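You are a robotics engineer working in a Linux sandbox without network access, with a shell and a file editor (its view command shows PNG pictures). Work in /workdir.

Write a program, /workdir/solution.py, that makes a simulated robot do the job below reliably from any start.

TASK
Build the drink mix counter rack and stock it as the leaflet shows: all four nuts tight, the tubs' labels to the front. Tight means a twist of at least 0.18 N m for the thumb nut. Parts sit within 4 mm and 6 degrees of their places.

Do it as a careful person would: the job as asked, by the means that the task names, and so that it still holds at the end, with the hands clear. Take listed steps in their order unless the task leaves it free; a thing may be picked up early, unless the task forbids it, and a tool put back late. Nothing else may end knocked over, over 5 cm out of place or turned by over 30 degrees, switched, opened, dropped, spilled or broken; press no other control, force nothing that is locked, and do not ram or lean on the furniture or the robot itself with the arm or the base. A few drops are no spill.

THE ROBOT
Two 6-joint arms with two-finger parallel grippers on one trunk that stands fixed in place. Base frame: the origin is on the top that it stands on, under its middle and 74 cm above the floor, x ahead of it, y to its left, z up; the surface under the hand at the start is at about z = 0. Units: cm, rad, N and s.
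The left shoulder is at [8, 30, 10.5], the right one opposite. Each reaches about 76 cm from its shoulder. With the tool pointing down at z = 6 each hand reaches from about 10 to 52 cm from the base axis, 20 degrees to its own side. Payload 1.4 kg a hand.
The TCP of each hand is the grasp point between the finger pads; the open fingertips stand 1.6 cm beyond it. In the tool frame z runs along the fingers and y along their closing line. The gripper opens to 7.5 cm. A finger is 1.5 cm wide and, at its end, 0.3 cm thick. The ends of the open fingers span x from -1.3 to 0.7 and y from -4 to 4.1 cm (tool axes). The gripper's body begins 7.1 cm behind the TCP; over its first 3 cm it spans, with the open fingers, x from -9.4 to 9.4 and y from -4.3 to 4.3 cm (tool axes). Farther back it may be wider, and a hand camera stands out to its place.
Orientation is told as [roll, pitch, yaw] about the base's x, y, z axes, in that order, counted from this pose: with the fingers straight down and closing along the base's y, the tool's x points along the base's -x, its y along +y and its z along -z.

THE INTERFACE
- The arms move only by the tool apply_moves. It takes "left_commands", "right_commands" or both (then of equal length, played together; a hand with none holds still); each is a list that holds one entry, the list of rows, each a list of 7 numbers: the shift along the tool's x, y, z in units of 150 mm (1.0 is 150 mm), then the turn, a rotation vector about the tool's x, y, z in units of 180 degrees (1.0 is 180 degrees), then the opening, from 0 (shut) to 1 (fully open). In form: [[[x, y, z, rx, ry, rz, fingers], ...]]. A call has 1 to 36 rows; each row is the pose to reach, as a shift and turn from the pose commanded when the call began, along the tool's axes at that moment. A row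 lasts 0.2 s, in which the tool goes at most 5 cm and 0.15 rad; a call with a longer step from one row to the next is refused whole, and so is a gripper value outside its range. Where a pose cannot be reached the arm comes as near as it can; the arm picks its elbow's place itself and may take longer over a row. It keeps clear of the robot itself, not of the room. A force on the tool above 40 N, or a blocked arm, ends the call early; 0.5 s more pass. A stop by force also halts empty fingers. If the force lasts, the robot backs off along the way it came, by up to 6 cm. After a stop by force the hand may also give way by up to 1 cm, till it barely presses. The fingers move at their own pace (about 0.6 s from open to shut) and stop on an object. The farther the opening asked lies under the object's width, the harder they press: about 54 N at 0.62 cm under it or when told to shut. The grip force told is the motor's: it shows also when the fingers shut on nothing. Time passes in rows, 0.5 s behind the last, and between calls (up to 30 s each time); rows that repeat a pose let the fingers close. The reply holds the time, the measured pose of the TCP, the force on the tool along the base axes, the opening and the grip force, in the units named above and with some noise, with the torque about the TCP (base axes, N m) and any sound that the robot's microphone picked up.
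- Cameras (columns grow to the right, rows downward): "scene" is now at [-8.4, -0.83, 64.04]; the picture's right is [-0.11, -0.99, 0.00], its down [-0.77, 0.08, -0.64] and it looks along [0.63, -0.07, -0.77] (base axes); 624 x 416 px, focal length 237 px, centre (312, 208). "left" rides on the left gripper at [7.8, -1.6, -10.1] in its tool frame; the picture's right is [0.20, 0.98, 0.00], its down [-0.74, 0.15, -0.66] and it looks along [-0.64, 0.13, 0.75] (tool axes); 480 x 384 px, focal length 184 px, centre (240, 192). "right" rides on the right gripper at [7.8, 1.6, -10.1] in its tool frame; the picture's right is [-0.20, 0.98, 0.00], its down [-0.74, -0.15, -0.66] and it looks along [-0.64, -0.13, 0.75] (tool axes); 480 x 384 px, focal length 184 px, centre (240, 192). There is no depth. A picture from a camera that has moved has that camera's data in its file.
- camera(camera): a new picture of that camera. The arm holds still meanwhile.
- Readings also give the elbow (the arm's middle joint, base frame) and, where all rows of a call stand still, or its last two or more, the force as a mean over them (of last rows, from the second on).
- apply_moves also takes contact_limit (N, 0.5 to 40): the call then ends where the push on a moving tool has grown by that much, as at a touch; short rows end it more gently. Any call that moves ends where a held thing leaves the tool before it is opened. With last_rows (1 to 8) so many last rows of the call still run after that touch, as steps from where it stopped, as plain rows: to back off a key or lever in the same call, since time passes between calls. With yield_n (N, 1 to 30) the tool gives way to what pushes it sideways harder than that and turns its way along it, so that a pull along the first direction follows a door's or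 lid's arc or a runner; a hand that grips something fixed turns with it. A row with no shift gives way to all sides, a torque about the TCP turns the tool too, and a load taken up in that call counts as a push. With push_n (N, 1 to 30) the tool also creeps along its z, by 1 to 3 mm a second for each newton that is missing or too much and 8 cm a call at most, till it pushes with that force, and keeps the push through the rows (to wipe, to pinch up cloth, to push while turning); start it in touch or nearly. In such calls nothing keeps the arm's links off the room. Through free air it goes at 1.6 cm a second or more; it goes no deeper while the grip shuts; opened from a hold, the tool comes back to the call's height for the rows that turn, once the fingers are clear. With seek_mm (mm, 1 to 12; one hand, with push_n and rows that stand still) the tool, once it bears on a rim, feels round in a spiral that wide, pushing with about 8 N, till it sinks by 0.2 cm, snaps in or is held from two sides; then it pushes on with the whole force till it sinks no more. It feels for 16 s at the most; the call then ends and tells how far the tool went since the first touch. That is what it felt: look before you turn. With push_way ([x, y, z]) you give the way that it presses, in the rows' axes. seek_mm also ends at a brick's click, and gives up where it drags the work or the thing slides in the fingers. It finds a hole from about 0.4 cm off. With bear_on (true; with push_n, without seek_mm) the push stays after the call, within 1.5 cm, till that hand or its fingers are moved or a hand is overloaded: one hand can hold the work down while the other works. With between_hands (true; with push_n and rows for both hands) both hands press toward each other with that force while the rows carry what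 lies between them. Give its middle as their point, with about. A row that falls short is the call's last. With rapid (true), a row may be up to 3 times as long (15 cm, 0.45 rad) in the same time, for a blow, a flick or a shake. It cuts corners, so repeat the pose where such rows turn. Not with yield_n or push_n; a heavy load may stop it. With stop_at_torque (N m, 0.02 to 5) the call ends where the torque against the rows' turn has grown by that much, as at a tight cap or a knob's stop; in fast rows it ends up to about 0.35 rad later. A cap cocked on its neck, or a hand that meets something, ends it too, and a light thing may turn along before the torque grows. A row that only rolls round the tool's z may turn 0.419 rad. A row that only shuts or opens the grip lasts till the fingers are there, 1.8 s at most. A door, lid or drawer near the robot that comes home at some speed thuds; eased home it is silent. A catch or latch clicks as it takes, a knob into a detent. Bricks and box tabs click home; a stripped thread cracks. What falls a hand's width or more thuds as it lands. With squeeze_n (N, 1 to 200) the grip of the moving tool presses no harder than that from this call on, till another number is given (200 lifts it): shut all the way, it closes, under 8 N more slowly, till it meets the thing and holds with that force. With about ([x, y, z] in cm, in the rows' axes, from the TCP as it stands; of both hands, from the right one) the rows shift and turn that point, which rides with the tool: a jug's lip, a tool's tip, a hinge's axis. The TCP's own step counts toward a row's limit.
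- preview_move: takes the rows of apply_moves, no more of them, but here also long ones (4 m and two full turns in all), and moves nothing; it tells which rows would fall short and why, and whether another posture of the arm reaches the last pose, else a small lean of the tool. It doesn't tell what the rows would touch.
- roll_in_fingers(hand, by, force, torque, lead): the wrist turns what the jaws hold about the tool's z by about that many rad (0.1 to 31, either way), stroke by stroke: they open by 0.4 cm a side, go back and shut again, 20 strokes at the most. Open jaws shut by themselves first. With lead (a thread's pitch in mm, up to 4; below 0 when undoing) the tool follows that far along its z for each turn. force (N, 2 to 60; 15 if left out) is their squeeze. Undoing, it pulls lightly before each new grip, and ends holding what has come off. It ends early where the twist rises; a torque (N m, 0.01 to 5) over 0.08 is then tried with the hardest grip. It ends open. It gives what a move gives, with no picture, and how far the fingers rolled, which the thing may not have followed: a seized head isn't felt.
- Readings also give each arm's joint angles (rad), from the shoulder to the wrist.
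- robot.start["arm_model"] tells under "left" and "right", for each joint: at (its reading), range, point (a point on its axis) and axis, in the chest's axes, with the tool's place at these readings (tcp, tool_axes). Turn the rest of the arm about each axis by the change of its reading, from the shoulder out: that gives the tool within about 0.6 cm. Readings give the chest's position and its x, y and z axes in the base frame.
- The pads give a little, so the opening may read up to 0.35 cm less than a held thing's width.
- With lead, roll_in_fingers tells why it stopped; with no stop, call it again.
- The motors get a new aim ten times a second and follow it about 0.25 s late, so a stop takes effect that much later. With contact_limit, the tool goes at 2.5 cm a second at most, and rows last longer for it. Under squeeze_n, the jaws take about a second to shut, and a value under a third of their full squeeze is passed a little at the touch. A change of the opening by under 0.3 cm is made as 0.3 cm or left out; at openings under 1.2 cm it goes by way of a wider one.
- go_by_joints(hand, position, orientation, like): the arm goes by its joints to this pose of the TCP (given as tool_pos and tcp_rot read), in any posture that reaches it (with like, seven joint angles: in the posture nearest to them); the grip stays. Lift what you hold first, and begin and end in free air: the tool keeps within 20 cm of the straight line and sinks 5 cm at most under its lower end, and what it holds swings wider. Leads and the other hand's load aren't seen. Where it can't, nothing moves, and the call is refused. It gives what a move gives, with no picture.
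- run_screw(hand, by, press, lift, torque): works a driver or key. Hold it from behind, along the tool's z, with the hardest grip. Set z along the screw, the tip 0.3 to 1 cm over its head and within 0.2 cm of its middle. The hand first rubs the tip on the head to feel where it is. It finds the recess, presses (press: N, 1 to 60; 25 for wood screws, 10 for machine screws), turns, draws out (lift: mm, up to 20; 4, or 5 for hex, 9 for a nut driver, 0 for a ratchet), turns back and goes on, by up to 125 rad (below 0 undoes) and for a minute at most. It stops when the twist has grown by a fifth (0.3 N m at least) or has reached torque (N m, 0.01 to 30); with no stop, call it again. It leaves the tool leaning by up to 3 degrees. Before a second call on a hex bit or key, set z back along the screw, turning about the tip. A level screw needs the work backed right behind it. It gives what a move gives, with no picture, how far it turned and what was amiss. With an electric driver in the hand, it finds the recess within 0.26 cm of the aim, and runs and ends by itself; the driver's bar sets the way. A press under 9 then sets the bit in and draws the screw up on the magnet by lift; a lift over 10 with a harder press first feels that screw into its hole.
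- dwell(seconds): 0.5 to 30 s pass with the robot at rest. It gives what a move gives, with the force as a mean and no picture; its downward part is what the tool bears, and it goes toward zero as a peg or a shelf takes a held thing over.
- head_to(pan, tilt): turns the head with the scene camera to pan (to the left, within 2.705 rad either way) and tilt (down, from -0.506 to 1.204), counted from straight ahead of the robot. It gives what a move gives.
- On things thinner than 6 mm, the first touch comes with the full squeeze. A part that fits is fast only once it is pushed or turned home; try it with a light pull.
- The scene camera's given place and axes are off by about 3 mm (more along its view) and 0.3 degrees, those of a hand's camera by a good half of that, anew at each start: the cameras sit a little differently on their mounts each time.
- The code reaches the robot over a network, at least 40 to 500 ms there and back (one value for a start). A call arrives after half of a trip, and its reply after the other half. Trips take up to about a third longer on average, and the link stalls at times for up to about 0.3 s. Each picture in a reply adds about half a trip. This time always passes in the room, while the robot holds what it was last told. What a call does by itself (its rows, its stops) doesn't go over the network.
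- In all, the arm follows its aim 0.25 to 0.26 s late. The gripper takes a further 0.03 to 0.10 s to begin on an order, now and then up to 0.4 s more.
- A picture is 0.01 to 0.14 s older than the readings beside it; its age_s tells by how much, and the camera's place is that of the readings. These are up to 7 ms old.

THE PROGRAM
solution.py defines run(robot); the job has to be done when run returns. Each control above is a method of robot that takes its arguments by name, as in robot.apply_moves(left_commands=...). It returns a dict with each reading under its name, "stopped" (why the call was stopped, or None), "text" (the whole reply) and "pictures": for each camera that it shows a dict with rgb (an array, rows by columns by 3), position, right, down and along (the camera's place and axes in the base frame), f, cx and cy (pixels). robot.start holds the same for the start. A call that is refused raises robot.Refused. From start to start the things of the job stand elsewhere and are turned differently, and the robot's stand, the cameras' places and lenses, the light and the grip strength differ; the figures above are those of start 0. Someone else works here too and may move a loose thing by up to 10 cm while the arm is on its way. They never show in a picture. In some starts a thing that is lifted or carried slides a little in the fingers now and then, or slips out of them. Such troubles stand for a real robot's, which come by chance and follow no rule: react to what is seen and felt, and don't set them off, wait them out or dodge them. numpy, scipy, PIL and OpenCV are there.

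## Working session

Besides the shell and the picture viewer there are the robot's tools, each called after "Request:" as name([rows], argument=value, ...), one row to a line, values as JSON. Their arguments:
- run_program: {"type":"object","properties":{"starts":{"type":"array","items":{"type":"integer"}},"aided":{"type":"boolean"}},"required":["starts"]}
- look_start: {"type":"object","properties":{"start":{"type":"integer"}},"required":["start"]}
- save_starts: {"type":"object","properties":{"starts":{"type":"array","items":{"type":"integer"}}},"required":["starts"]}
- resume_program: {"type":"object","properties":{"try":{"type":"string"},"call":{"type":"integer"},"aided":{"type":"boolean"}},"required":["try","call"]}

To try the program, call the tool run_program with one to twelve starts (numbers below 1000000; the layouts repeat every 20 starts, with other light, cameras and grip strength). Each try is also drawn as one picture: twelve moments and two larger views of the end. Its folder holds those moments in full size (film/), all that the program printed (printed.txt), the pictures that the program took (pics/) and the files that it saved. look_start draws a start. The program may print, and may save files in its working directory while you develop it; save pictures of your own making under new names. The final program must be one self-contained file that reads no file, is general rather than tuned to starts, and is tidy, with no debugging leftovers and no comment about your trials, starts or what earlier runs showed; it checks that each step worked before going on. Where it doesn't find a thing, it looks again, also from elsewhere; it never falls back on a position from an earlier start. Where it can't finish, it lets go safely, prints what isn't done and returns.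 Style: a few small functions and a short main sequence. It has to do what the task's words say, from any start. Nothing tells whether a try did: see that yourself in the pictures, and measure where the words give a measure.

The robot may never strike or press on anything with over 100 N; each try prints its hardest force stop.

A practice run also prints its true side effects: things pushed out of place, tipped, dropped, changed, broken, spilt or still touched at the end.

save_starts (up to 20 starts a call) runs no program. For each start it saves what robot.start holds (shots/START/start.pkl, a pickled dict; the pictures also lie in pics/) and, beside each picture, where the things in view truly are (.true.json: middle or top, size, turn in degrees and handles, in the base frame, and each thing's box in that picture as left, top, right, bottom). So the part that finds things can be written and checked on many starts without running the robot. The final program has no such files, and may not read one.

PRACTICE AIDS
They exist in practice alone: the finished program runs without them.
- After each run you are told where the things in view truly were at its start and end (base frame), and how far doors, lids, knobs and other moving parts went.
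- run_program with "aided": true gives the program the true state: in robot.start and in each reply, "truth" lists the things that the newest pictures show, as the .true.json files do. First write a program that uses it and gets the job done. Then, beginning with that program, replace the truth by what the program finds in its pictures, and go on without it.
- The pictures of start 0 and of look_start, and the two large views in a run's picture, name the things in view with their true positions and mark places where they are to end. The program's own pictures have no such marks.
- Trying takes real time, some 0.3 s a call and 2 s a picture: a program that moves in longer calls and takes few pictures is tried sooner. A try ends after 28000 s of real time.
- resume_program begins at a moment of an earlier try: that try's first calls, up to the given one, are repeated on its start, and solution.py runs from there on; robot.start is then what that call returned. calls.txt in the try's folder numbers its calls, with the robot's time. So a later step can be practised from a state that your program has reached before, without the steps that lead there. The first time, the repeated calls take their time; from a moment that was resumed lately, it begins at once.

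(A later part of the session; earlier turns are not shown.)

```bash
cd /workdir && cat src/g_steps.py
```

```text
# ---------------------------------------------------------------- the steps

def swing_aside(world):
    """Takes the arms out of the head's view, high over whatever stands on the table."""
    for arm in world.arms:
        if not arm.is_parked():
            arm.slide(arm.ahead(arm.bearing(arm.pose()[:3, 3]), 24, 22, 32 * DEG), 3)
            arm.travel(arm.solve([arm.ahead(arm.sign * 80 * DEG, 24, 24, 36 * DEG), arm.parked()])[0], 3.8)


def look_around(world):
    """Finds the parts, and calibrates both arms by them."""
    for arm in world.arms:
        world.park(arm)
    missing, base = survey(world, [t for t in world.things if t.missing]), world.the("base")
    if base.lost or world.the("holder").lost:
        raise Trouble("the base or the frames are not to be found")
    colours = Colours(world, world.view(world.head))
    if colours.front_shows(base) < 0:
        base.put(None, base.pose() @ turn(z=np.pi), ON_TABLE)
    find_bounds(world, colours)
    for arm in world.arms:
        calibrate(world, arm)
    if missing and sweep(world, missing):
        raise Trouble("not all parts are to be found")
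    for thing in sorted(world.things, key=lambda t: t.place()[1])[::-1]:
        if not thing.parent and not thing.confirmed:
            look_at(world, thing)
    world.surveyed = True


def stud_top(side, level):
    """In the base's frame."""
    y, z = STEPS[level]
    return np.array([side * SPAN, CHANNEL_Y + y, PLATE + z + STUD])


BASE_LEVERS = np.array([1, 1, 14])


def base_gaps(world, ways, without):
    """How near the base comes to anything at these (x, y, yaw)."""
    points = SHAPES["base"].middles[SHAPES["base"].middles[:, 2] < 1.2][::2]
    balls = np.array([carry(planar(*way), points) for way in ways])
    return world.gaps(np.pad(balls, ((0, 0), (0, 0), (0, 1))), without)


def turning_room(world, sites, side, level):
    """For each site of the rack, through how many degrees a hand could turn the nut on that stud."""
    yaws = np.arange(-170, -5, 10) if level == "lower" else np.arange(-155, -20, 10)
    tools = np.array([touching(stud_top(side, level), 0, yaw, 0) for yaw in yaws])
    counts = []
    for arm in world.arms:
        Q, room = arm.solve(sites[:, None] @ tools)
        good = room > 0.04
        if good.any():
            good[good] = world.clearance(arm, Q[good], 3.4, world.things, bare=True, cap=1.0) > 0.35
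        counts.append(good.reshape(len(sites), -1).sum(1))
    return 10 * np.max(counts, axis=0)


RACK_FILLING = Shape([[(-12.5, 12.5), (y - 2.8, y + 2.8), (PLATE, PLATE + z + 2)] for y, z in STEPS.values()]
                     + [[(-12.5, 12.5), (SLOT_Y, SLOT_Y + 0.5), (SLOT_BOTTOM, SLOT_BOTTOM + SIGN_HEIGHT)]], spacing=20)


@contextlib.contextmanager
def as_if_built(world, site):
    """Lets the planning take it that the built rack has this pose."""
    parts = world.all("base") + world.all("frame")
    before = [(part.parent, part.mean) for part in parts]
    for part, local in zip(parts, [np.eye(4), *map(channel, (-1, 1))]):
        part.parent, part.mean = None, site @ local
    world.fixtures["rack"] = RACK_FILLING, site
    yield
    del world.fixtures["rack"]
    for part, known in zip(parts, before):
        part.parent, part.mean = known


def choose_site(world):
    """Where the rack faces the robot, stands free, and has each stud, channel and slot within a hand's reach."""
    def leaves_sign_handy(k):
        with as_if_built(world, poses[k]):
            goals = [(poses[k] @ planar(0, SLOT_Y, angle, POST_TOP + 1.5), 0) for angle in (0, np.pi)]
            return best_plan(world, world.the("sign"), goals).cost < 3

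    sites = grid(np.arange(15, 27, 1.0), np.arange(-9, 10, 1.5), np.array([-100, -90, -80]) * DEG)
    fixed = base_gaps(world, sites, [t for t in world.things if t.kind in ("base", "nut", "shelf")])
    sites, fixed = sites[fixed > 1], fixed[fixed > 1]
    if not len(sites):
        raise Trouble("there is no room to build the rack")
    poses = planar_each(*sites.T)
    turning = np.min([turning_room(world, shift(x=worse) @ poses, side, level)
                      for side in (-1, 1) for level, worse in zip(STEPS, (-0.8, 0.3))], axis=0)
    holds = [touching((side * SPAN, 0, 13), 1.4, 90, pitch) for side in (-1, 1) for pitch in (30, 40)]
    reach = world.left.solve(poses[:, None] @ holds)[1].reshape(-1, 2, 2).max(2).min(1) / DEG
    spared = sum(base_gaps(world, sites, [t for t in world.things if t is not shelf]) > 3 for shelf in world.all("shelf"))
    merit = (np.minimum(turning / 8, 7.5) - 10 * (turning < 40) + np.minimum(reach, 6) - 10 * (reach < 1.5)
             + np.minimum(fixed, 3) + 2.5 * spared - 0.1 * abs(sites[:, 0] - 21) - 6 * abs(sites[:, 2] + np.pi / 2))
    best = np.argsort(-merit)[:(merit > merit.max() - 8).sum()]
    k = next(filter(leaves_sign_handy, best), best[0])
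    log("   plan site", sites[k] / [1, 1, DEG], turning[k], reach[k].round(), fixed[k].round(1), list(best).index(k), leaves_sign_handy(k))
    return sites[k]


def base_way(world, base, site, detour=False):
    """Poses along a free way for sliding the base, with a random detour if asked. Nuts, and if need be shelves and
    tubs, are to be cleared off it."""
    start = np.r_[base.place()[:2], site[2] + wrap(yaw_of(base.pose()) - site[2])]
    nodes = between_rows(start, site, RANDOM.random(1000)) + RANDOM.normal(size=(1000, 3)) * [4, 5, 0.25]
    for kinds in (["nut"], ["nut", "shelf"], ["nut", "shelf", "tub"]):
        gaps = functools.partial(base_gaps, world, without=[t for t in world.things if t.kind in kinds or t is base])
        if gaps([site])[0] > 0.8:
            stops = [start, *nodes[gaps(nodes) > 1.5][:int(detour)], site]
            legs = [WayFinder(a, b, BASE_LEVERS, gaps, 1.8).find(lambda: nodes) for a, b in itertools.pairwise(stops)]
            if all(leg is not None for leg in legs):
                return np.array([planar(*way) for leg in legs for a, b in itertools.pairwise(leg)
                                 for way in np.linspace(a, b, int(norm((b - a) * BASE_LEVERS)) + 2)[1:]])
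    raise Trouble("there is no free way for the base")


def clear_way(world, base, way):
    """Sets aside what lies in the base's way, and what the rack would shut in. Nuts go to the arm that needs them."""
    swept = np.concatenate([carry(T, base.shape.points) for T in [*way[::2], way[-1]]])
    around = carry(way[-1], grid(range(-15, 16), range(-30, 13), [0]))
    kept_free = {"shelf": swept, "tub": swept, "nut": np.r_[swept, around]}

    def in_way(thing):
        distances = KDTree(kept_free[thing.kind][:, :2]).query(carry(thing.pose(), thing.shape.points)[:, :2])[0]
        return distances.min() < (1.4 if thing.kind == "nut" else 0.8)

    def handy(thing, poses):
        with as_if_built(world, way[-1]):
            return taking_costs(world, thing, poses) < {"nut": 1.5, "shelf": 2.2, "tub": 9}[thing.kind]

    for thing in sorted((t for t in world.things if t.kind in kept_free), key=lambda t: t.place()[1]):
        if in_way(thing) or not handy(thing, [thing.pose()])[0]:
            ready = sum(nearer_arm(world, t.place()) is world.right and not in_way(t) for t in world.all("nut"))
            for user in world.arms[::-1] if thing.kind != "nut" or ready < 2 else world.arms:
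                spots = free_spots(world, thing, [user], kept_free[thing.kind])
                good = list(itertools.compress(spots, handy(thing, [pose for pose, _ in spots]))) if spots else []
                plan = best_plan(world, thing, good or spots * int(in_way(thing)))
                if plan.cost < np.inf:
                    break
            if plan.cost < np.inf or in_way(thing):
                move_on_table(world, plan)


def sliding_grasps(world, arm, base, way):
    """For each grasp of a channel: its merit, the grasp, which of the way's poses it reaches, and the arm's balls."""
    gap, (holds, costs) = GRIPS["base"].most + RELEASE, unzip(grasps("base"))
    for grasp, cost in zip(holds, costs + efforts(world, arm, base, [base.pose()], holds)[0]):
        if cost < np.inf:
            Q, room = arm.solve(np.r_[[base.pose()], way] @ grasp)
            good = (room[1:] > 0.12) & (abs(np.diff(Q, axis=0)).max(1) < 0.4)
            good &= world.clearance(arm, Q[1:], gap, [base], bare=True) > 0.8
            yield -cost, grasp, good, arm.balls(Q[1:], gap)[:, ::2]


def plan_drag(world, base, way):
    """A grasp for each hand, one on either channel, and how many of the way's poses they reach together."""
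    best = (-np.inf, 0, None)
    for left, right in itertools.product(*[list(sliding_grasps(world, arm, base, way)) for arm in world.arms]):
        (x, y), good = left[1][:2, 3] + right[1][:2, 3], left[2] & right[2]
        merit = left[0] + right[0] - abs(y) / 6
        if abs(x) < 1 and merit + np.argmin(np.r_[good, False]) > best[0]:
            count = np.argmin(np.r_[good & (ball_gaps(left[3], right[3]) > 4), False])
            best = max(best, (merit + count, count, (left[1], right[1])), key=lambda option: option[0])
    return best[1:]


def pulling(tool, lag):
    """The command under which the soft arm keeps this tool pose while its tip is held back by that much."""
    at = shift(*tool[:3, 3])
    return shift(*lag) @ shift(z=0.2 * norm(lag)) @ at @ turn(*np.cross(lag, [0, 0, 1]) / 26) @ inv(at) @ tool


def drag(world, base, way):
    """Slides the heavy base with both hands, as far along the way as one grip allows."""
    count, holds = plan_drag(world, base, way)
    if count < min(3, len(way)):
        raise Trouble("the hands cannot slide the base on")
    world.park(world.right)
    for arm, grasp in zip(world.arms, holds):
        close_in(world, arm, base, grasp)
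    holds, lags = inv(base.pose()) @ [arm.pose() for arm in world.arms], np.zeros((2, 3))
    for k, goal in enumerate([*way[1:count:2], *[way[count - 1]] * 4]):
        aims = {arm: arm.solve(pulling(goal @ hold, lag), arm.q)[0] for arm, hold, lag in zip(world.arms, holds, lags)}
        stopped = move(aims)
        places = np.array([arm.pose()[:3, 3] for arm in world.arms])
        misses = ((goal @ holds)[:, :3, 3] - places) * [1, 1, 0]
        held = all(holds_it(arm, base) for arm in world.arms)
        if stopped or not held or abs(misses).max() > 6 or 2 * k >= count and abs(misses).max() < 0.3:
            break
        across = (places[0] - places[1]) / norm(places[0] - places[1])
        lags += misses
        lags -= np.outer([0.5, -0.5], across) * ((lags[0] - lags[1]) @ across)
        lags /= max(1, norm(lags, axis=1).max() / 7)
    now, then = places[0] - places[1], holds[0, :3, 3] - holds[1, :3, 3]
    reached = planar(*places.mean(0)[:2], np.arctan2(now[1], now[0]) - np.arctan2(then[1], then[0]))
    move({arm: [arm.q] for arm in world.arms})
    base.put(None, reached @ shift(*-holds[:, :2, 3].mean(0)), ON_TABLE * 1.5)
    for arm in world.arms:
        arm.grip(GRIPS["base"].most + RELEASE)
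    for arm in world.arms:
        back_off(world, arm)
    if not shows(world, world.right, base):
        find_again(world, base)


def set_base(world):
    """Slides the base to where the rack can be built."""
    def rest_of(way):
        count = plan_drag(world, base, way)[0]
        return norm(to_twist(inv(way[-1]) @ way[count - 1])[[0, 1, 5]] * BASE_LEVERS) if count > 2 else np.inf

    base = world.the("base")
    site = choose_site(world)
    for _ in range(10):
        if norm(base.place()[:2] - site[:2]) < 0.8 and abs(wrap(yaw_of(base.pose()) - site[2])) < 4 * DEG:
            base.placed = True
            return
        way = base_way(world, base, site)
        clear_way(world, base, way)
        if plan_drag(world, base, way)[0] < min(10, len(way)):
            way = min([way, *[base_way(world, base, site, True) for _ in range(12)]], key=rest_of)
            clear_way(world, base, way)
        drag(world, base, way)
    raise Trouble("the base does not get to its place")
```

```bash
cd /workdir && cat src/h_build.py
```

```text
# ---------------------------------------------------------------- fitting the parts

def offset(thing, goal):
    """How the part lies against the goal, as a twist in the goal's axes."""
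    return to_twist(inv(goal) @ thing.pose())


def about(point, motion):
    return shift(*point) @ motion @ shift(*-np.array(point))


def watch(world, arm, points, facing):
    """Brings the other hand's camera to where it sees these points of the work."""
    go_and_see(world, world.other(arm), points, 19, 3, facing)


def follow_load(world, arm, thing):
    """Makes sure that the held part shows, if need be to the other hand."""
    if not check_load(world, arm, thing):
        go_and_see(world, world.other(arm), top_of(thing), 20, 3)
        if not check_load(world, arm, thing):
            raise Trouble(f"a {thing} does not show in the fingers")


def enter(world, arm, thing, way, corner, depth, enough=0.3):
    """Lowers the held part till that corner of it is deep enough in its fit; way(height) gives its pose with the
    corner that high above the rim. Where it lands on the rim, it is lifted and aimed anew."""
    def tool(height):
        return way(height) @ inv(thing.mean)

    def miss():
        return carry(thing.pose(), corner) - carry(way(0), corner)

    for _ in range(8):
        arm.slide(tool(0.6))
        follow_load(world, arm, thing)
        arm.settle(tool(0.35), 0.1)
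        log("   hover", miss(), offset(thing, way(0)) / spread(1, 1))
        arm.advance(tool(-depth))
        follow_load(world, arm, thing)
        log("   down ", miss(), offset(thing, way(0)) / spread(1, 1))
        if miss()[2] < -enough:
            return
        arm.advance(way(0.5) @ inv(way(0)) @ arm.pose())
    raise Trouble(f"a {thing} does not go in")


def leave(world, arm, thing, seat, play, left_at=None):
    """Lets go of a part of the rack, and looks whether it stays in its seat."""
    base, other = world.the("base"), world.other(arm)
    let_go(world, arm, thing, base, play)
    thing.seat = inv(base.pose()) @ seat
    thing.put(base, thing.seat if left_at is None else inv(base.pose()) @ left_at, play * 2)
    seen = not other.is_parked() and shows(world, other, thing) or shows(world, arm, thing)
    log("   end  ", offset(thing, seat) / spread(1, 1), seen, label_doubt(thing))
    if not seen or thing.kind == "tub" and label_doubt(thing) > 4:
        inspect(world, thing)
        log("   end  ", offset(thing, seat) / spread(1, 1), seen, label_doubt(thing))
    thing.placed = sits(world, thing)
    if not thing.placed:
        raise Trouble(f"a {thing} does not sit right")


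def sits(world, thing):
    miss = offset(thing, world.the("base").pose() @ thing.seat)
    aside, above = {"nut": (0.5, 0.7), "tub": (0.32, 0.3)}.get(thing.kind, (0.5, 0.3))
    return norm(miss[:2]) < aside and abs(miss[2]) < above and norm(miss[3:]) < 4 * DEG


def inspect(world, thing):
    """Looks at a part of the rack from the front, to make sure that it is there."""
    for arm in sorted(world.arms, key=lambda arm: norm(arm.pivots[0, :2] - thing.place()[:2])):
        go_and_see(world, world.work_with(arm), top_of(thing), 18, 3, -world.the("base").pose()[:3, 1])
        if shows(world, arm, thing):
            return
    thing.missing, thing.placed = True, False
    raise Trouble(f"a {thing} is not at its place")


IN_CHANNEL = spread((0.08, 0.1, 0.03), (0.15, 0.6, 0.4))


def fit_frame(world, side):
    base, depth, corner = world.the("base"), CHANNEL_TOP - PLATE, (0, 8.5, 0)

    def goal(y=0.0, z=0.0, tilt=0.0):
        return base.pose() @ channel(side) @ shift(0, y, z) @ about(corner, turn(x=-tilt * DEG))

    _, frame, arm, _, _ = pick(world, world.loose("frame")[:1], [(goal(-0.8, 0.5, 4.5), 0)])
    carry_over(world, arm, frame, lambda: goal(-0.8, depth, 4.5), 0)
    watch(world, arm, carry(goal(), grid([0], (-8, -4, 0, 4, 8), (2, 5))), -side * base.pose()[:3, 0])
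    enter(world, arm, frame, lambda height: goal(-0.8, depth + height, 4.5), corner, 1.0)
    for y, z, tilt in ((0.6, 0.7, 4.5), (0.5, 0.2, 0), (0, -0.6, 0)):
        arm.advance(goal(y, z, tilt) @ inv(frame.mean))
        check_load(world, arm, frame)
        log("   step ", offset(frame, goal()) / spread(1, 1))
    leave(world, arm, frame, goal(), IN_CHANNEL)


def frame_at(world, side):
    """The frame that stands on this side of the base."""
    return max((t for t in world.all("frame") if t.placed), key=lambda t: side * t.mean[0, 3])


def stud(world, side, level):
    """The pose of a stud's foot."""
    return frame_at(world, side).pose() @ shift(0, *STEPS[level])


def across(left, right):
    """The level pose half way between two places, with its x toward the second."""
    return planar(*(left + right)[:2] / 2, np.arctan2(*(right - left)[1::-1]), (left + right)[2] / 2)


def slanting(side, first, second, inward=0.0):
    """A pose across the rack, raised by `first` over the frame on that side and by `second` over the other."""
    return shift(-side * inward, 0, (first + second) / 2) @ turn(y=side * (second - first) / (2 * SPAN))


def take_across(world, kind, home):
    """Takes a part that goes across the rack either way round. Returns the arm, the part, the rack's side on which
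    the hand's camera will be, and the part's turn."""
    goals = [(home @ turn(z=angle), 0) for angle in (0, np.pi)]
    plan = pick(world, world.loose(kind), goals)
    flip = inv(home) @ plan.goal
    return plan.arm, plan.thing, np.sign((flip @ plan.grasp)[0, 0]), flip


ON_STUDS = spread((0.08, 0.08, 0.03), (0.3, 0.15, 0.4))


def fit_shelf(world, level):
    def home():
        return across(*[stud(world, side, level)[:3, 3] for side in (-1, 1)])

    arm, shelf, side, flip = take_across(world, "shelf", home())

    def goal(first, second):
        return home() @ slanting(side, first, second) @ flip

    carry_over(world, arm, shelf, lambda: goal(STUD, STUD + 1.2), 0)
    watch(world, arm, carry(home(), grid(-side * np.array([4, 8, 10.7, 12.5]), (-2.8, 0, 2.8), [STUD + 1])), -home()[:3, 1])
    holes = carry(flip, [(side * SPAN, 0, 0), (-side * SPAN, 0, 0)])
    for frame in world.all("frame"):
        frame.play = spread((0.08, 0.1, 0.03), (0.15, 1.5, 0.4))
    enter(world, arm, shelf, lambda height: goal(STUD + height, STUD + height + 1.2), holes[0], 0.8)
    enter(world, arm, shelf, lambda height: goal(STUD - 0.9, STUD + height), holes[1], 0.9)
    arm.advance(goal(-0.4, -0.4) @ inv(shelf.mean))
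    check_load(world, arm, shelf)
    log("   in   ", offset(shelf, goal(0, 0)) / spread(1, 1))
    leave(world, arm, shelf, goal(0, 0), ON_STUDS)


IN_SLOTS = spread((0.12, 0.06, 0.04), (0.8, 0.15, 0.2))


def fit_sign(world):
    def home():
        return across(*[carry(frame_at(world, side).pose(), (0, SLOT_Y, SLOT_BOTTOM - NOTCH)) for side in (-1, 1)])

    depth = POST_TOP - SLOT_BOTTOM
    arm, sign, side, flip = take_across(world, "sign", home() @ shift(z=depth))

    def goal(first, second, inward=0.0):
        return home() @ about((0, 0, NOTCH), slanting(side, first, second, inward)) @ flip

    carry_over(world, arm, sign, lambda: goal(depth, depth + 2.6, 0.6), 0)
    watch(world, arm, carry(home(), grid(-side * np.array([4, 8, 10.7, 12.5]), [0], (3, 5, 8))),
          -home()[:3, 1] - side * home()[:3, 0])
    ears = carry(flip, [(side * SPAN, 0, NOTCH), (-side * SPAN, 0, NOTCH)])
    enter(world, arm, sign, lambda height: goal(depth + height, depth + height + 2.6, 0.6), ears[0], 0.9)
    arm.advance(goal(1.6, depth + 1.7, -0.35) @ inv(sign.mean))
    enter(world, arm, sign, lambda height: goal(1.6, depth + height, -0.35), ears[1], 1.0)
    for waypoint in ((1.6, 1.7, 0.5), (0.1, 1.7, 0.5), (0, 1.7, -0.5), (-0.4, -0.5, -0.3)):
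        arm.advance(goal(*waypoint) @ inv(sign.mean))
        check_load(world, arm, sign)
        log("   step ", offset(sign, goal(*waypoint)) / spread(1, 1))
    leave(world, arm, sign, goal(0, 0), IN_SLOTS)
```

```bash
cd /workdir && cat dev/dev.py dev/x10.py; cat tools/tuberr2.py; cat tools/ed.py; ls tools runs | head -150 | tr '\n' ' '
```

```text
# ================================================================ DEV
import time, pickle, os
KINDS = {"counter rack base": "base", "side frame": "frame", "header sign": "sign", "small shelf": "shelf",
         "thumb nut": "nut", "lemon drink mix tub": "tub", "orange drink mix tub": "tub", "frame holder": "holder"}
np.set_printoptions(precision=2, suppress=True, linewidth=170)


def truth_list(truth):
    out = []
    for e in truth:
        k = KINDS.get(e["name"])
        if k:
            c = np.array(e["centre"], float)
            T = planar(c[0], c[1], e["yaw"] * DEG, c[2] - e["size"][2] / 2)
            out.append((k, e["name"].split()[0] if k == "tub" else None, T, e))
    return out


def overlay(view, seen, name, scale=2, gamma=0.7):
    im = cv2.resize((255 * (view.rgb[:, :, ::-1] / 255.) ** gamma).astype(np.uint8), None, fx=scale, fy=scale, interpolation=cv2.INTER_CUBIC)
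    for t, s in seen.items():
        s.update()
        col = (0, 255, 0) if s.fits else (0, 0, 255)
        for p, d in zip(s.pixels, s.tangents):
            a, b = ((p + 0.5 + k * d * 0.6) * scale - 0.5 for k in (-1, 1))
            cv2.line(im, tuple(np.rint(a * 16).astype(int)), tuple(np.rint(b * 16).astype(int)), col, 1, cv2.LINE_AA, 4)
    cs, _ = cv2.findContours(np.uint8(~view.free), cv2.RETR_LIST, cv2.CHAIN_APPROX_SIMPLE)
    cv2.polylines(im, [c * scale for c in cs], True, (255, 0, 255), 1)
    cv2.imwrite(name, im)
    return im


import sys, types, traceback
_mod = sys.modules.setdefault("soldev", types.ModuleType("soldev"))
for _c in (World, Belief, Thing, Head, Arm, Lens, Shape):
    _c.__module__ = "soldev"; setattr(_mod, _c.__name__, _c)
LOG = open("dev.txt", "w") if os.path.basename(os.getcwd())[:1].isdigit() else open(os.devnull, "w")
STATE = dict(calls=0, pics=0, world=None, t=0, truth=None)


def log(*a):
    print(f"[{STATE['calls']} {STATE['t']:.0f}s]", *a, file=LOG, flush=True)


class Spy:
    def __init__(self, robot):
        self._r, self.start, self.Refused = robot, robot.start, robot.Refused

    def __getattr__(self, name):
        if name.startswith("_"): raise AttributeError(name)
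        def call(**k):
            r = getattr(self._r, name)(**k)
            STATE["calls"] += 1
            STATE["t"] = r.get("t", STATE["t"])
            if r.get("truth"): STATE["truth"] = r["truth"]
            side = "left" if "left_commands" in k or k.get("hand") == "left" else "right"
            opts = {a: b for a, b in k.items() if "commands" not in a}
            if "out of reach" in r.get("text", "") or r.get("stopped") or name == "roll_in_fingers" or "push_n" in k or "sound" in r.get("text", "").lower():
                log("  CALL", name, opts, r.get("stopped"), r.get(side + "_ft_force"), r.get(side + "_torque"), r.get(side + "_finger_gap"),
                    {a: b for a, b in r.items() if not a.startswith(("left", "right", "chest", "head", "truth", "text", "pictures", "stopped", "taken")) and a != "t"})
                if "out of reach" in r.get("text", "") or r.get("stopped") or name == "roll_in_fingers" or "seek_mm" in k:
                    log("  TEXT", " | ".join(l for l in r.get("text", "").split("\n") if not l.startswith(("left_", "right_", "chest", "head", "t:", "right joints", "left joints", "stops so")) or "reach" in l)[:700])
            return r
        return call


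def errors(world, things):
    """Estimate minus truth, against the base where there is one."""
    if not STATE["truth"]: return ""
    TL, out = truth_list(STATE["truth"]), []
    for t in things:
        c = [(norm(np.array(e["centre"]) - carry(t.pose(), (0, 0, e["size"][2] / 2))), i) for i, (k, fl, T, e) in enumerate(TL) if k == t.kind]
        if c:
            e = TL[min(c)[1]][3]
            d = carry(t.pose(), (0, 0, e["size"][2] / 2)) - e["centre"]
            out.append(f"{t.kind}{d} y{wrap(yaw_of(t.pose()) - e['yaw'] * DEG) / DEG:.0f} t{lean_of(t.pose()) / DEG:.1f}/{e.get('tilt')}")
    return " ".join(out)


_study = World.study
def study(self, view, wanted=()):
    c0 = view.owner.camera_pose()
    seen = _study(self, view, wanted)
    e = to_twist(inv(c0) @ view.owner.camera_pose())
    STATE["pics"] += 1
    overlay(view, seen, f"o{STATE['pics']:03d}.jpg")
    pickle.dump(dict(rgb=view.rgb, cam=view.owner.camera_pose(), f=view.focal, c=view.centre, free=view.free, truth=STATE["truth"],
                     things=[(t.kind, t.flavour, t.pose(), t.placed) for t in self.things]), open(f"r{STATE['pics']:03d}.pkl", "wb")) if STATE.get("rec") else 0
    tot = sum(s.count for s in seen.values()) or 1
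    log(f"  o{STATE['pics']} {view.owner.side} d{norm(e[:3]):.2f},{norm(e[3:]) / DEG:.2f} fit {sum(s.count for s in seen.values() if s.fits)}/{tot}",
        " ".join(f"{t.kind}:{seen[t].count}:{seen[t].quality:.2f}" for t in seen if t in wanted or not seen[t].fits and seen[t].count > 45),
        errors(self, [*wanted, *self.all("base")]) if wanted else "")
    return seen
World.study = study


MOVES = open("moves.txt", "w") if LOG.name == "dev.txt" else LOG
_move = move
def move(aims, **options):
    r = _move(aims, **options)
    for self, rows in aims.items():
        want = self.poses(rows[-1])[0]
        T, k = self.pose(), self.side
        print(f"[{STATE['calls']} {STATE['t']:.0f}s] {k[0]} n{len(rows)} at{T[:3, 3]} tilt{lean_of(T @ DOWN) / DEG:.1f} cmd-meas{want[:3, 3] - T[:3, 3]} dq{np.round((rows[-1] - self.q) / DEG, 1)} F{self.reply[k + '_ft_force']} T{self.reply[k + '_torque']} gap{self.gap}",
              *options.values(), "STOP" if r else "", file=MOVES, flush=True)
    return r


def traced(name):
    f = globals()[name]
    def g(*a, **k):
        log(name, *[x.side if isinstance(x, Arm) else f"{x}@{x.place()}" if isinstance(x, Thing) else x for x in [b for y in a for b in (y[1:3] if isinstance(y, Plan) else [y])] if isinstance(x, (Arm, Thing, str, int))])
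        r = f(*a, **k)
        if isinstance(r, np.ndarray) and r.size < 7 or isinstance(r, (bool, float)): log("  ->", r)
        return r
    g.__name__ = name
    globals()[name] = g


def checkpoint(world, name):
    robot = world.robot
    for o in (world, *world.arms): o.robot = None
    pickle.dump((world, STATE, robot.start["head pan, tilt"]), open(f"state_{name}.pkl", "wb"))
    for o in (world, *world.arms): o.robot = robot
    log("CHECKPOINT", name); print("checkpoint", name, STATE["calls"], STATE["t"])


def restore(robot, path):
    world, state, pan = pickle.load(open(path, "rb"))
    STATE.update(state)
    spy = Spy(robot); spy.start = {**robot.start, "head pan, tilt": pan}
    for o in (world, *world.arms): o.robot = spy
    for t in world.things: t.shape = SHAPES[t.kind]; t.clues = getattr(t, 'clues', 0.0); t.confirmed = getattr(t, 'confirmed', True)
    world.troubles = 0; world.surveyed = True
    for a in world.arms: a.friction = getattr(a, 'friction', FRICTION)
    if isinstance(world.fixtures, list): world.fixtures = dict(zip(["pole", "left", "right", "leaflet"], world.fixtures)); world.fence(world.right_end, world.left_end)
    if "t" in robot.start and "left_tool_pos" in robot.start:
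        for a in world.arms:
            lead = a.lead; a.read(robot.start); a.lead = lead
    return world


for _n in "close_in let_go move_on_table find_again search drag choose_site calibrate sweep carry_over enter fit_frame fit_shelf set_nut fit_nut look_at inspect fit_sign stock recover search_near make_room put_away stands_in_slot".split():
    if _n in globals(): traced(_n)


_World_init = World.__init__
def _init(self, robot):
    _World_init(self, Spy(robot))
World.__init__ = _init
_attempt = attempt
def attempt(world, step, *a):
    log("STEP", step.__name__, *a)
    r = _attempt(world, step, *a)
    name = step.__name__ + "".join(map(str, a))
    if r: checkpoint(world, "fail")
    elif name in ("look_around", "set_base", "fit_shelfupper", "fit_nut-1upper", "fit_sign", "check_rack"): checkpoint(world, step.__name__)
    return r
import re,sys,glob,numpy as np
# error (estimate - truth) of the tub against the base, in base-frame x,y: last pictures before release, first after
for f in sorted(glob.glob(f'/workdir/runs/{sys.argv[1]}*/dev.txt')):
    print(f.split('/')[-2]); on=False; E=[]; rel=False; step=''
    for l in open(f):
        if 'STEP' in l or '] stock' in l: step=' '.join(l.split()[-2:])
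        if 'enter ' in l and 'tub' in l: on=True; E=[]; rel=False; hand=l.split()[3][0]
        if not on: continue
        m=re.search(r'o\d+ (\w).* tub\[([^]]*)\] y(\S+) t(\S+).* base\[([^]]*)\]',l)
        if m: E.append(('R' if rel else '')+m[1]+''.join(f'{v:+.2f}'.replace('0.','.') for v in (np.array(m[2].split(),float)-np.array(m[5].split(),float))))
        if 'let_go' in l: rel=True; E=E[-2:]
        m=re.search(r' end +\[([^]]*)\]',l)
        if m: v=np.array(m[1].split(),float); print(' ',step,hand,*E,'END xy',f'{v[1]:+.2f} {-v[0]:+.2f} z{v[2]:+.2f}'); E=[]
        if 'close_in' in l or 'STEP' in l: on=False
def sub(path, old, new):
    path = path if '/' in path else __import__('glob').glob(f'/workdir/src/{path}_*.py')[0]
    s = open(path).read()
    assert s.count(old) == 1, (path, s.count(old), old[:70])
    open(path, 'w').write(s.replace(old, new))
def cut(path, first, last, new):
    """Replaces from `first` up to (not including) `last` (None: the end)."""
    path = path if '/' in path else __import__('glob').glob(f'/workdir/src/{path}_*.py')[0]
    s = open(path).read()
    assert s.count(first) == 1, (path, s.count(first), first[:70])
    i = s.index(first); j = s.index(last, i + 1) if last else len(s)
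    open(path, 'w').write(s[:i] + new + s[j:])
runs: 002_start1 003_start0 004_start0 005_start0 005_start20 005_start40 005_start60 006_start0 007_start0 008_start100 008_start101 008_start102 008_start103 008_start104 008_start105 008_start106 008_start108 008_start110 008_start113 008_start115 008_start119 009_start100 010_start100 011_start100 012_start100 013_start100 014_start100 015_start100 016_start100 016_start105 017_start105 018_start105 018_start112 018_start117 019_start105 020_start100 021_start100 022_start100 023_start100 024_start100 025_start100 026_start100 027_start101 027_start103 028_start100 029_start100 030_start100 031_start100 032_start100 033_start100 034_start100 035_start100 036_start100 037_start105 037_start106 037_start110 037_start112 038_start100 038_start105 038_start110 038_start112 039_start107 039_start109 039_start111 039_start114 040_start116 040_start118 040_start120 040_start121 040_start122 040_start123 040_start124 040_start128 041_start0 042_start116 042_start118 042_start120 042_start121 042_start122 042_start123 042_start124 042_start128  tools: b1.py b2.py b3.py b4.py b5.py b6.py b7.py build.sh dry.py dryall.sh e1.py e2.py e3.py e4.py ed.py explib.py kin.py layouts.py ld.py lg.sh models0.py mont.py ortho.py refit.py showlog.py sol.py t1.py t10.py t11.py t12.py t13.py t14.py t15.py t16.py t17.py t18.py t19.py t2.py t20.py t21.py t22.py t23.py t24.py t25.py t26.py t3.py t30.py t31.py t32.py t33.py t34.py t35.py t36.py t4.py t40.py t41.py t5.py t50.py t51.py t52.py t53.py t54.py t55.py t6.py t7.py 
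```

```bash
cd /workdir && cat src/a_shapes.py
```

```text
"""Builds the drink mix counter rack and stocks it.

Lengths are in cm and angles in rad; a pose is a 4 x 4 matrix, a twist is (shift, turn). One Kalman filter holds
the calibration of arms and cameras and the poses of all parts; every picture updates it by the parts' edges.
"""
import contextlib
import functools
import itertools
from typing import NamedTuple

import cv2
import numpy as np
from scipy.ndimage import gaussian_filter1d
from scipy.sparse.csgraph import dijkstra
from scipy.spatial import KDTree
from scipy.spatial.distance import cdist
from scipy.spatial.transform import Rotation

DEG = np.pi / 180
RANDOM = np.random.default_rng(0)
norm = np.linalg.norm


class Trouble(Exception):
    """A step did not work."""


# ---------------------------------------------------------------- poses

def pose(axes=np.eye(3), place=(0, 0, 0)):
    T = np.eye(4)
    T[:3, :3], T[:3, 3] = axes, place
    return T


def shift(x=0, y=0, z=0):
    return pose(place=(x, y, z))


def turn(x=0, y=0, z=0):
    return pose(Rotation.from_rotvec([x, y, z]).as_matrix())


def planar(x, y, yaw, z=0):
    return shift(x, y, z) @ turn(z=yaw)


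def inv(T):
    return pose(T[:3, :3].T, -T[:3, :3].T @ T[:3, 3])


def carry(T, points):
    return np.asarray(points, float) @ T[:3, :3].T + T[:3, 3]


def planar_each(x, y, yaw):
    poses = np.tile(np.eye(4), (len(x), 1, 1))
    poses[:, 0, 3], poses[:, 1, 3] = x, y
    poses[:, :3, :3] = Rotation.from_rotvec(np.outer(yaw, (0, 0, 1))).as_matrix()
    return poses


def carry_each(poses, points):
    return points @ poses[:, :3, :3].transpose(0, 2, 1) + poses[:, None, :3, 3]


def from_twist(v):
    return shift(*v[:3]) @ turn(*v[3:])


def to_twist(T):
    return np.r_[T[:3, 3], Rotation.from_matrix(T[:3, :3]).as_rotvec()]


def between(A, B, part):
    return A @ from_twist(part * to_twist(inv(A) @ B))


def cross_matrix(v):
    return np.cross(np.eye(3), v)


def adjoint(T):
    """Turns a twist in T's axes into one in the outer frame."""
    R = T[:3, :3]
    return np.block([[R, cross_matrix(T[:3, 3]) @ R], [np.zeros((3, 3)), R]])


def yaw_of(T):
    return np.arctan2(T[1, 0], T[0, 0])


def lean_of(T):
    return np.arccos(np.clip(T[2, 2], -1, 1))


def wrap(angle):
    return (angle + np.pi) % (2 * np.pi) - np.pi


def spread(cm, degrees):
    """Six standard deviations from one or three for the shift and one or three for the turn."""
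    return np.r_[np.broadcast_to(cm, 3), np.broadcast_to(degrees, 3) * DEG]


DOWN = pose(np.diag([-1.0, 1, -1]))


def pointing(place, yaw, pitch=0.0, roll=0.0):
    """A tool pose: fingers down, the camera's side away from `yaw`, tips swung toward `yaw` by `pitch`."""
    return shift(*place) @ turn(z=yaw) @ turn(x=roll) @ turn(y=-pitch) @ DOWN


# ---------------------------------------------------------------- the parts' shapes

class Shape:
    """Boxes (x, y, z ranges), upright rounds (x, y, radius, bottom, top) and hole rims (x, y, radius, z).
    At the height of the seam, the rounds' ends do not show as edges."""

    def __init__(self, boxes=(), rounds=(), rims=(), seam=None, spacing=1.6):
        boxes = np.array(boxes, float).reshape(-1, 3, 2)
        self.low, self.high = boxes.min(2), boxes.max(2)
        self.rounds, self.round = list(rounds), not len(boxes)
        blocks = [(*(low + high) / 2, *(high - low) / 2, 0) for low, high in zip(self.low, self.high)]
        blocks += [(x, y, (bottom + top) / 2, 0, 0, (top - bottom) / 2, r) for x, y, r, bottom, top in rounds]
        self.blocks = np.float32(blocks).T[..., None].copy()
        circles = [*rims, *[(x, y, r, z) for x, y, r, *ends in rounds if r > 0.5 for z in ends if z != seam]]
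        pieces = [*self.box_edges(), *[piece for circle in circles for piece in self.circle_edges(*circle)]]
        self.middles, self.halves = np.array(pieces).transpose(1, 0, 2)
        self.points = self.filling(spacing)
        self.centre = (self.middles.min(0) + self.middles.max(0)) / 2
        self.radius = norm(self.middles - self.centre, axis=1).max() + 0.5

    def box_edges(self):
        """Short pieces (middle, half vector) of those box edges that are edges of the whole."""
        for low, high, axis in [(l, h, a) for l, h in zip(self.low, self.high) for a in range(3)]:
            along, u, v = np.roll(np.eye(3), -axis, 0)
            size = high - low
            count = max(1, round(size[axis]))
            half = along * size / count / 2
            around = np.array([[t * half + 0.02 * (i * u + j * v) for i in (-1, 1) for j in (-1, 1)]
                               for t in (-0.7, 0.7)])
            for i, j, k in itertools.product((0, 1), (0, 1), range(count)):
                middle = low + size * (i * u + j * v) + half * (2 * k + 1)
                probes = (middle + around)[:, :, None]
                filled = ((probes > self.low) & (probes < self.high)).all(3).any(2).sum(1)
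                if (filled % 2).all():
                    yield middle, half

    @staticmethod
    def circle_edges(x, y, r, z):
        count = 24 if r > 1 else 12
        for a in np.arange(count) * 2 * np.pi / count:
            yield (x + r * np.cos(a), y + r * np.sin(a), z), np.array([-np.sin(a), np.cos(a), 0]) * r * np.pi / count

    def edges(self, eye):
        """All edge pieces, with the rounds' outlines as they show from the eye."""
        middles, halves = [self.middles], [self.halves]
        for x, y, r, bottom, top in self.rounds:
            away = eye[:2] - (x, y)
            sides = np.arctan2(away[1], away[0]) + np.array([-1, 1]) * np.arccos(min(1, r / norm(away)))
            count = max(2, round(top - bottom + 1))
            heights = bottom + (np.arange(count) + 0.5) / count * (top - bottom)
            middles.append([(x + r * np.cos(a), y + r * np.sin(a), z) for a in sides for z in heights])
            halves.append([(0, 0, (top - bottom) / count / 2)] * (2 * count))
        return np.concatenate(middles), np.concatenate(halves)

    def hides(self, eye, points, skin=0.015):
        """Which points the shape hides from the eye."""
        rays = points - eye
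        rays[abs(rays) < 1e-9] = 1e-9
        a, b = (self.low + skin - eye) / rays[:, None], (self.high - skin - eye) / rays[:, None]
        enter, leave = np.minimum(a, b).max(2), np.maximum(a, b).min(2)
        hidden = ((enter < leave) & (enter < 1) & (leave > 0)).any(1)
        for x, y, r, bottom, top in self.rounds:
            start = eye[:2] - (x, y)
            square, mixed = (rays[:, :2] ** 2).sum(1), rays[:, :2] @ start
            root = np.sqrt(np.maximum(mixed ** 2 - square * (start @ start - (r - 2 * skin) ** 2), 0))
            a, b = (bottom + skin - eye[2]) / rays[:, 2], (top - skin - eye[2]) / rays[:, 2]
            enter = np.maximum((-mixed - root) / square, np.minimum(a, b))
            leave = np.minimum((-mixed + root) / square, np.maximum(a, b))
            hidden |= (enter < leave) & (enter < 1) & (leave > 0)
        return hidden

    def distance(self, points):
        """From each point to the shape; below zero inside."""
        def combined(a, b):
            return np.sqrt(np.maximum(a, 0) ** 2 + np.maximum(b, 0) ** 2) + np.minimum(np.maximum(a, b), 0)

        x, y, z = abs(np.float32(points.T)[:, None] - self.blocks[:3]) - self.blocks[3:6]
        return combined(combined(x, y) - self.blocks[6], z).min(0)

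    def filling(self, spacing):
        """Points that stand for the shape when it is moved among others."""
        grids = [itertools.product(*[np.linspace(a, b, int((b - a) / spacing) + 2) for a, b in zip(low, high)])
                 for low, high in zip(self.low, self.high)]
        walls = [(x + r * np.cos(a), y + r * np.sin(a), z) for x, y, r, *ends in self.rounds
                 for a in np.arange(8) * np.pi / 4 for z in np.linspace(*ends, 3)]
        points = np.array([*itertools.chain(*grids), *self.middles, *walls])
        return points[np.unique(np.round(points / spacing * 1.3), axis=0, return_index=True)[1]]


# The rack's axes: x across it, y from the orange front edge to the back, z up. Origins lie in the bottom faces.
SPAN = 10.7
PLATE, CHANNEL_TOP, CHANNEL_Y = 1.0, 2.6, 0.28
STEPS = {"lower": (-4.8, 3.6), "upper": (2.62, 10.2)}
STUD = 1.7
SLOT_Y, SLOT_BOTTOM, POST_TOP = 7.62, 16.7, 19.4
SHELF_FLOOR, POCKET = 0.4, 5.35
NOTCH, SIGN_HEIGHT = 1.2, 7.2
NUT_HEIGHT, TUB_HEIGHT = 1.5, 6.2
BAR = (-0.59, 0.59)

SHAPES = {
    "base": Shape([[(-12.5, 12.5), (-9.25, 9.75), (0, PLATE)], [(-12.35, 12.35), (-9.75, -9.25), (0, PLATE)]]
                  + [[(x + side * 0.77, x + side * 1.05), (-8.7, 9.25), (0.5, CHANNEL_TOP)]
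                     for x in (-SPAN, SPAN) for side in (-1, 1)]
                  + [[(x - 1.05, x + 1.05), ends, (0.5, CHANNEL_TOP)]
                     for x in (-SPAN, SPAN) for ends in ((-8.7, -8.4), (8.95, 9.25))]),
    "frame": Shape([[BAR, (-8.5, 8.5), (0, 1.8)], [BAR, (-8.5, 1.12), (0, STEPS["lower"][1])],
                    [BAR, (-0.68, 1.12), (0, STEPS["upper"][1])], [BAR, (-0.68, 8.5), (8.42, STEPS["upper"][1])],
                    [BAR, (6.74, 8.5), (0, SLOT_BOTTOM)], [BAR, (6.74, SLOT_Y - 0.24), (0, POST_TOP)],
                    [BAR, (SLOT_Y + 0.24, 8.5), (0, POST_TOP)]],
                   rounds=[(0, y, 0.27, z, z + STUD) for y, z in STEPS.values()]),
    "shelf": Shape([[(-12.5, 12.5), (-2.8, 2.8), (0, SHELF_FLOOR)]]
                   + [[(-8.46, 8.46), (side * 2.45, side * 2.8), (0, 1.79)] for side in (-1, 1)]
                   + [[(x - 0.14, x + 0.14), (-2.7, 2.7), (0, 1.2)] for x in (-7.95, -2.74, 2.74, 7.95)],
                   rims=[(x, 0, 0.36, SHELF_FLOOR) for x in (-SPAN, SPAN)]),
    "sign": Shape([[(-12.5, 12.5), (-0.19, 0.19), (NOTCH, SIGN_HEIGHT)],
                   [(-9.92, 9.92), (-0.19, 0.19), (0, SIGN_HEIGHT)]]),
    "nut": Shape(rounds=[(0, 0, 1.27, 0.51, NUT_HEIGHT), (0, 0, 0.69, 0, 0.51)], rims=[(0, 0, 0.28, NUT_HEIGHT)]),
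    "tub": Shape(rounds=[(0, 0, 2.02, 0, 4.44), (0, 0, 2.13, 4.44, TUB_HEIGHT)], seam=4.44),
    "holder": Shape([[(-7.05, 7.05), (-9.5, 9.5), (0, 0.9)]]
                    + [[(x + side * gap, x + side * (gap + 0.58)), (-8.35, 8.35), (0, 2.58)]
                       for x, gap in ((-5.22, 0.4), (0, 0.8), (5.22, 0.8)) for side in (-1, 1)]),
}


def channel(side):
    """A frame's pose in the base."""
    return shift(side * SPAN, CHANNEL_Y, PLATE)


# The turns in which a part can lie on the table, first the usual one. A nut that is left at 104 degrees tips on.
RESTS = {"base": [turn()], "holder": [turn()], "shelf": [turn()], "sign": [],
         "frame": [turn(y=side * np.pi / 2) for side in (1, -1)],
         "nut": [turn(x=-tilt * DEG) for tilt in (0, 41.5, 90, 104, 180)], "tub": [turn(), turn(x=-88.6 * DEG)]}


def resting(shape, rest):
    return shift(z=-carry(rest, shape.middles)[:, 2].min()) @ rest


def upright(T):
    return lean_of(T) < 15 * DEG
```

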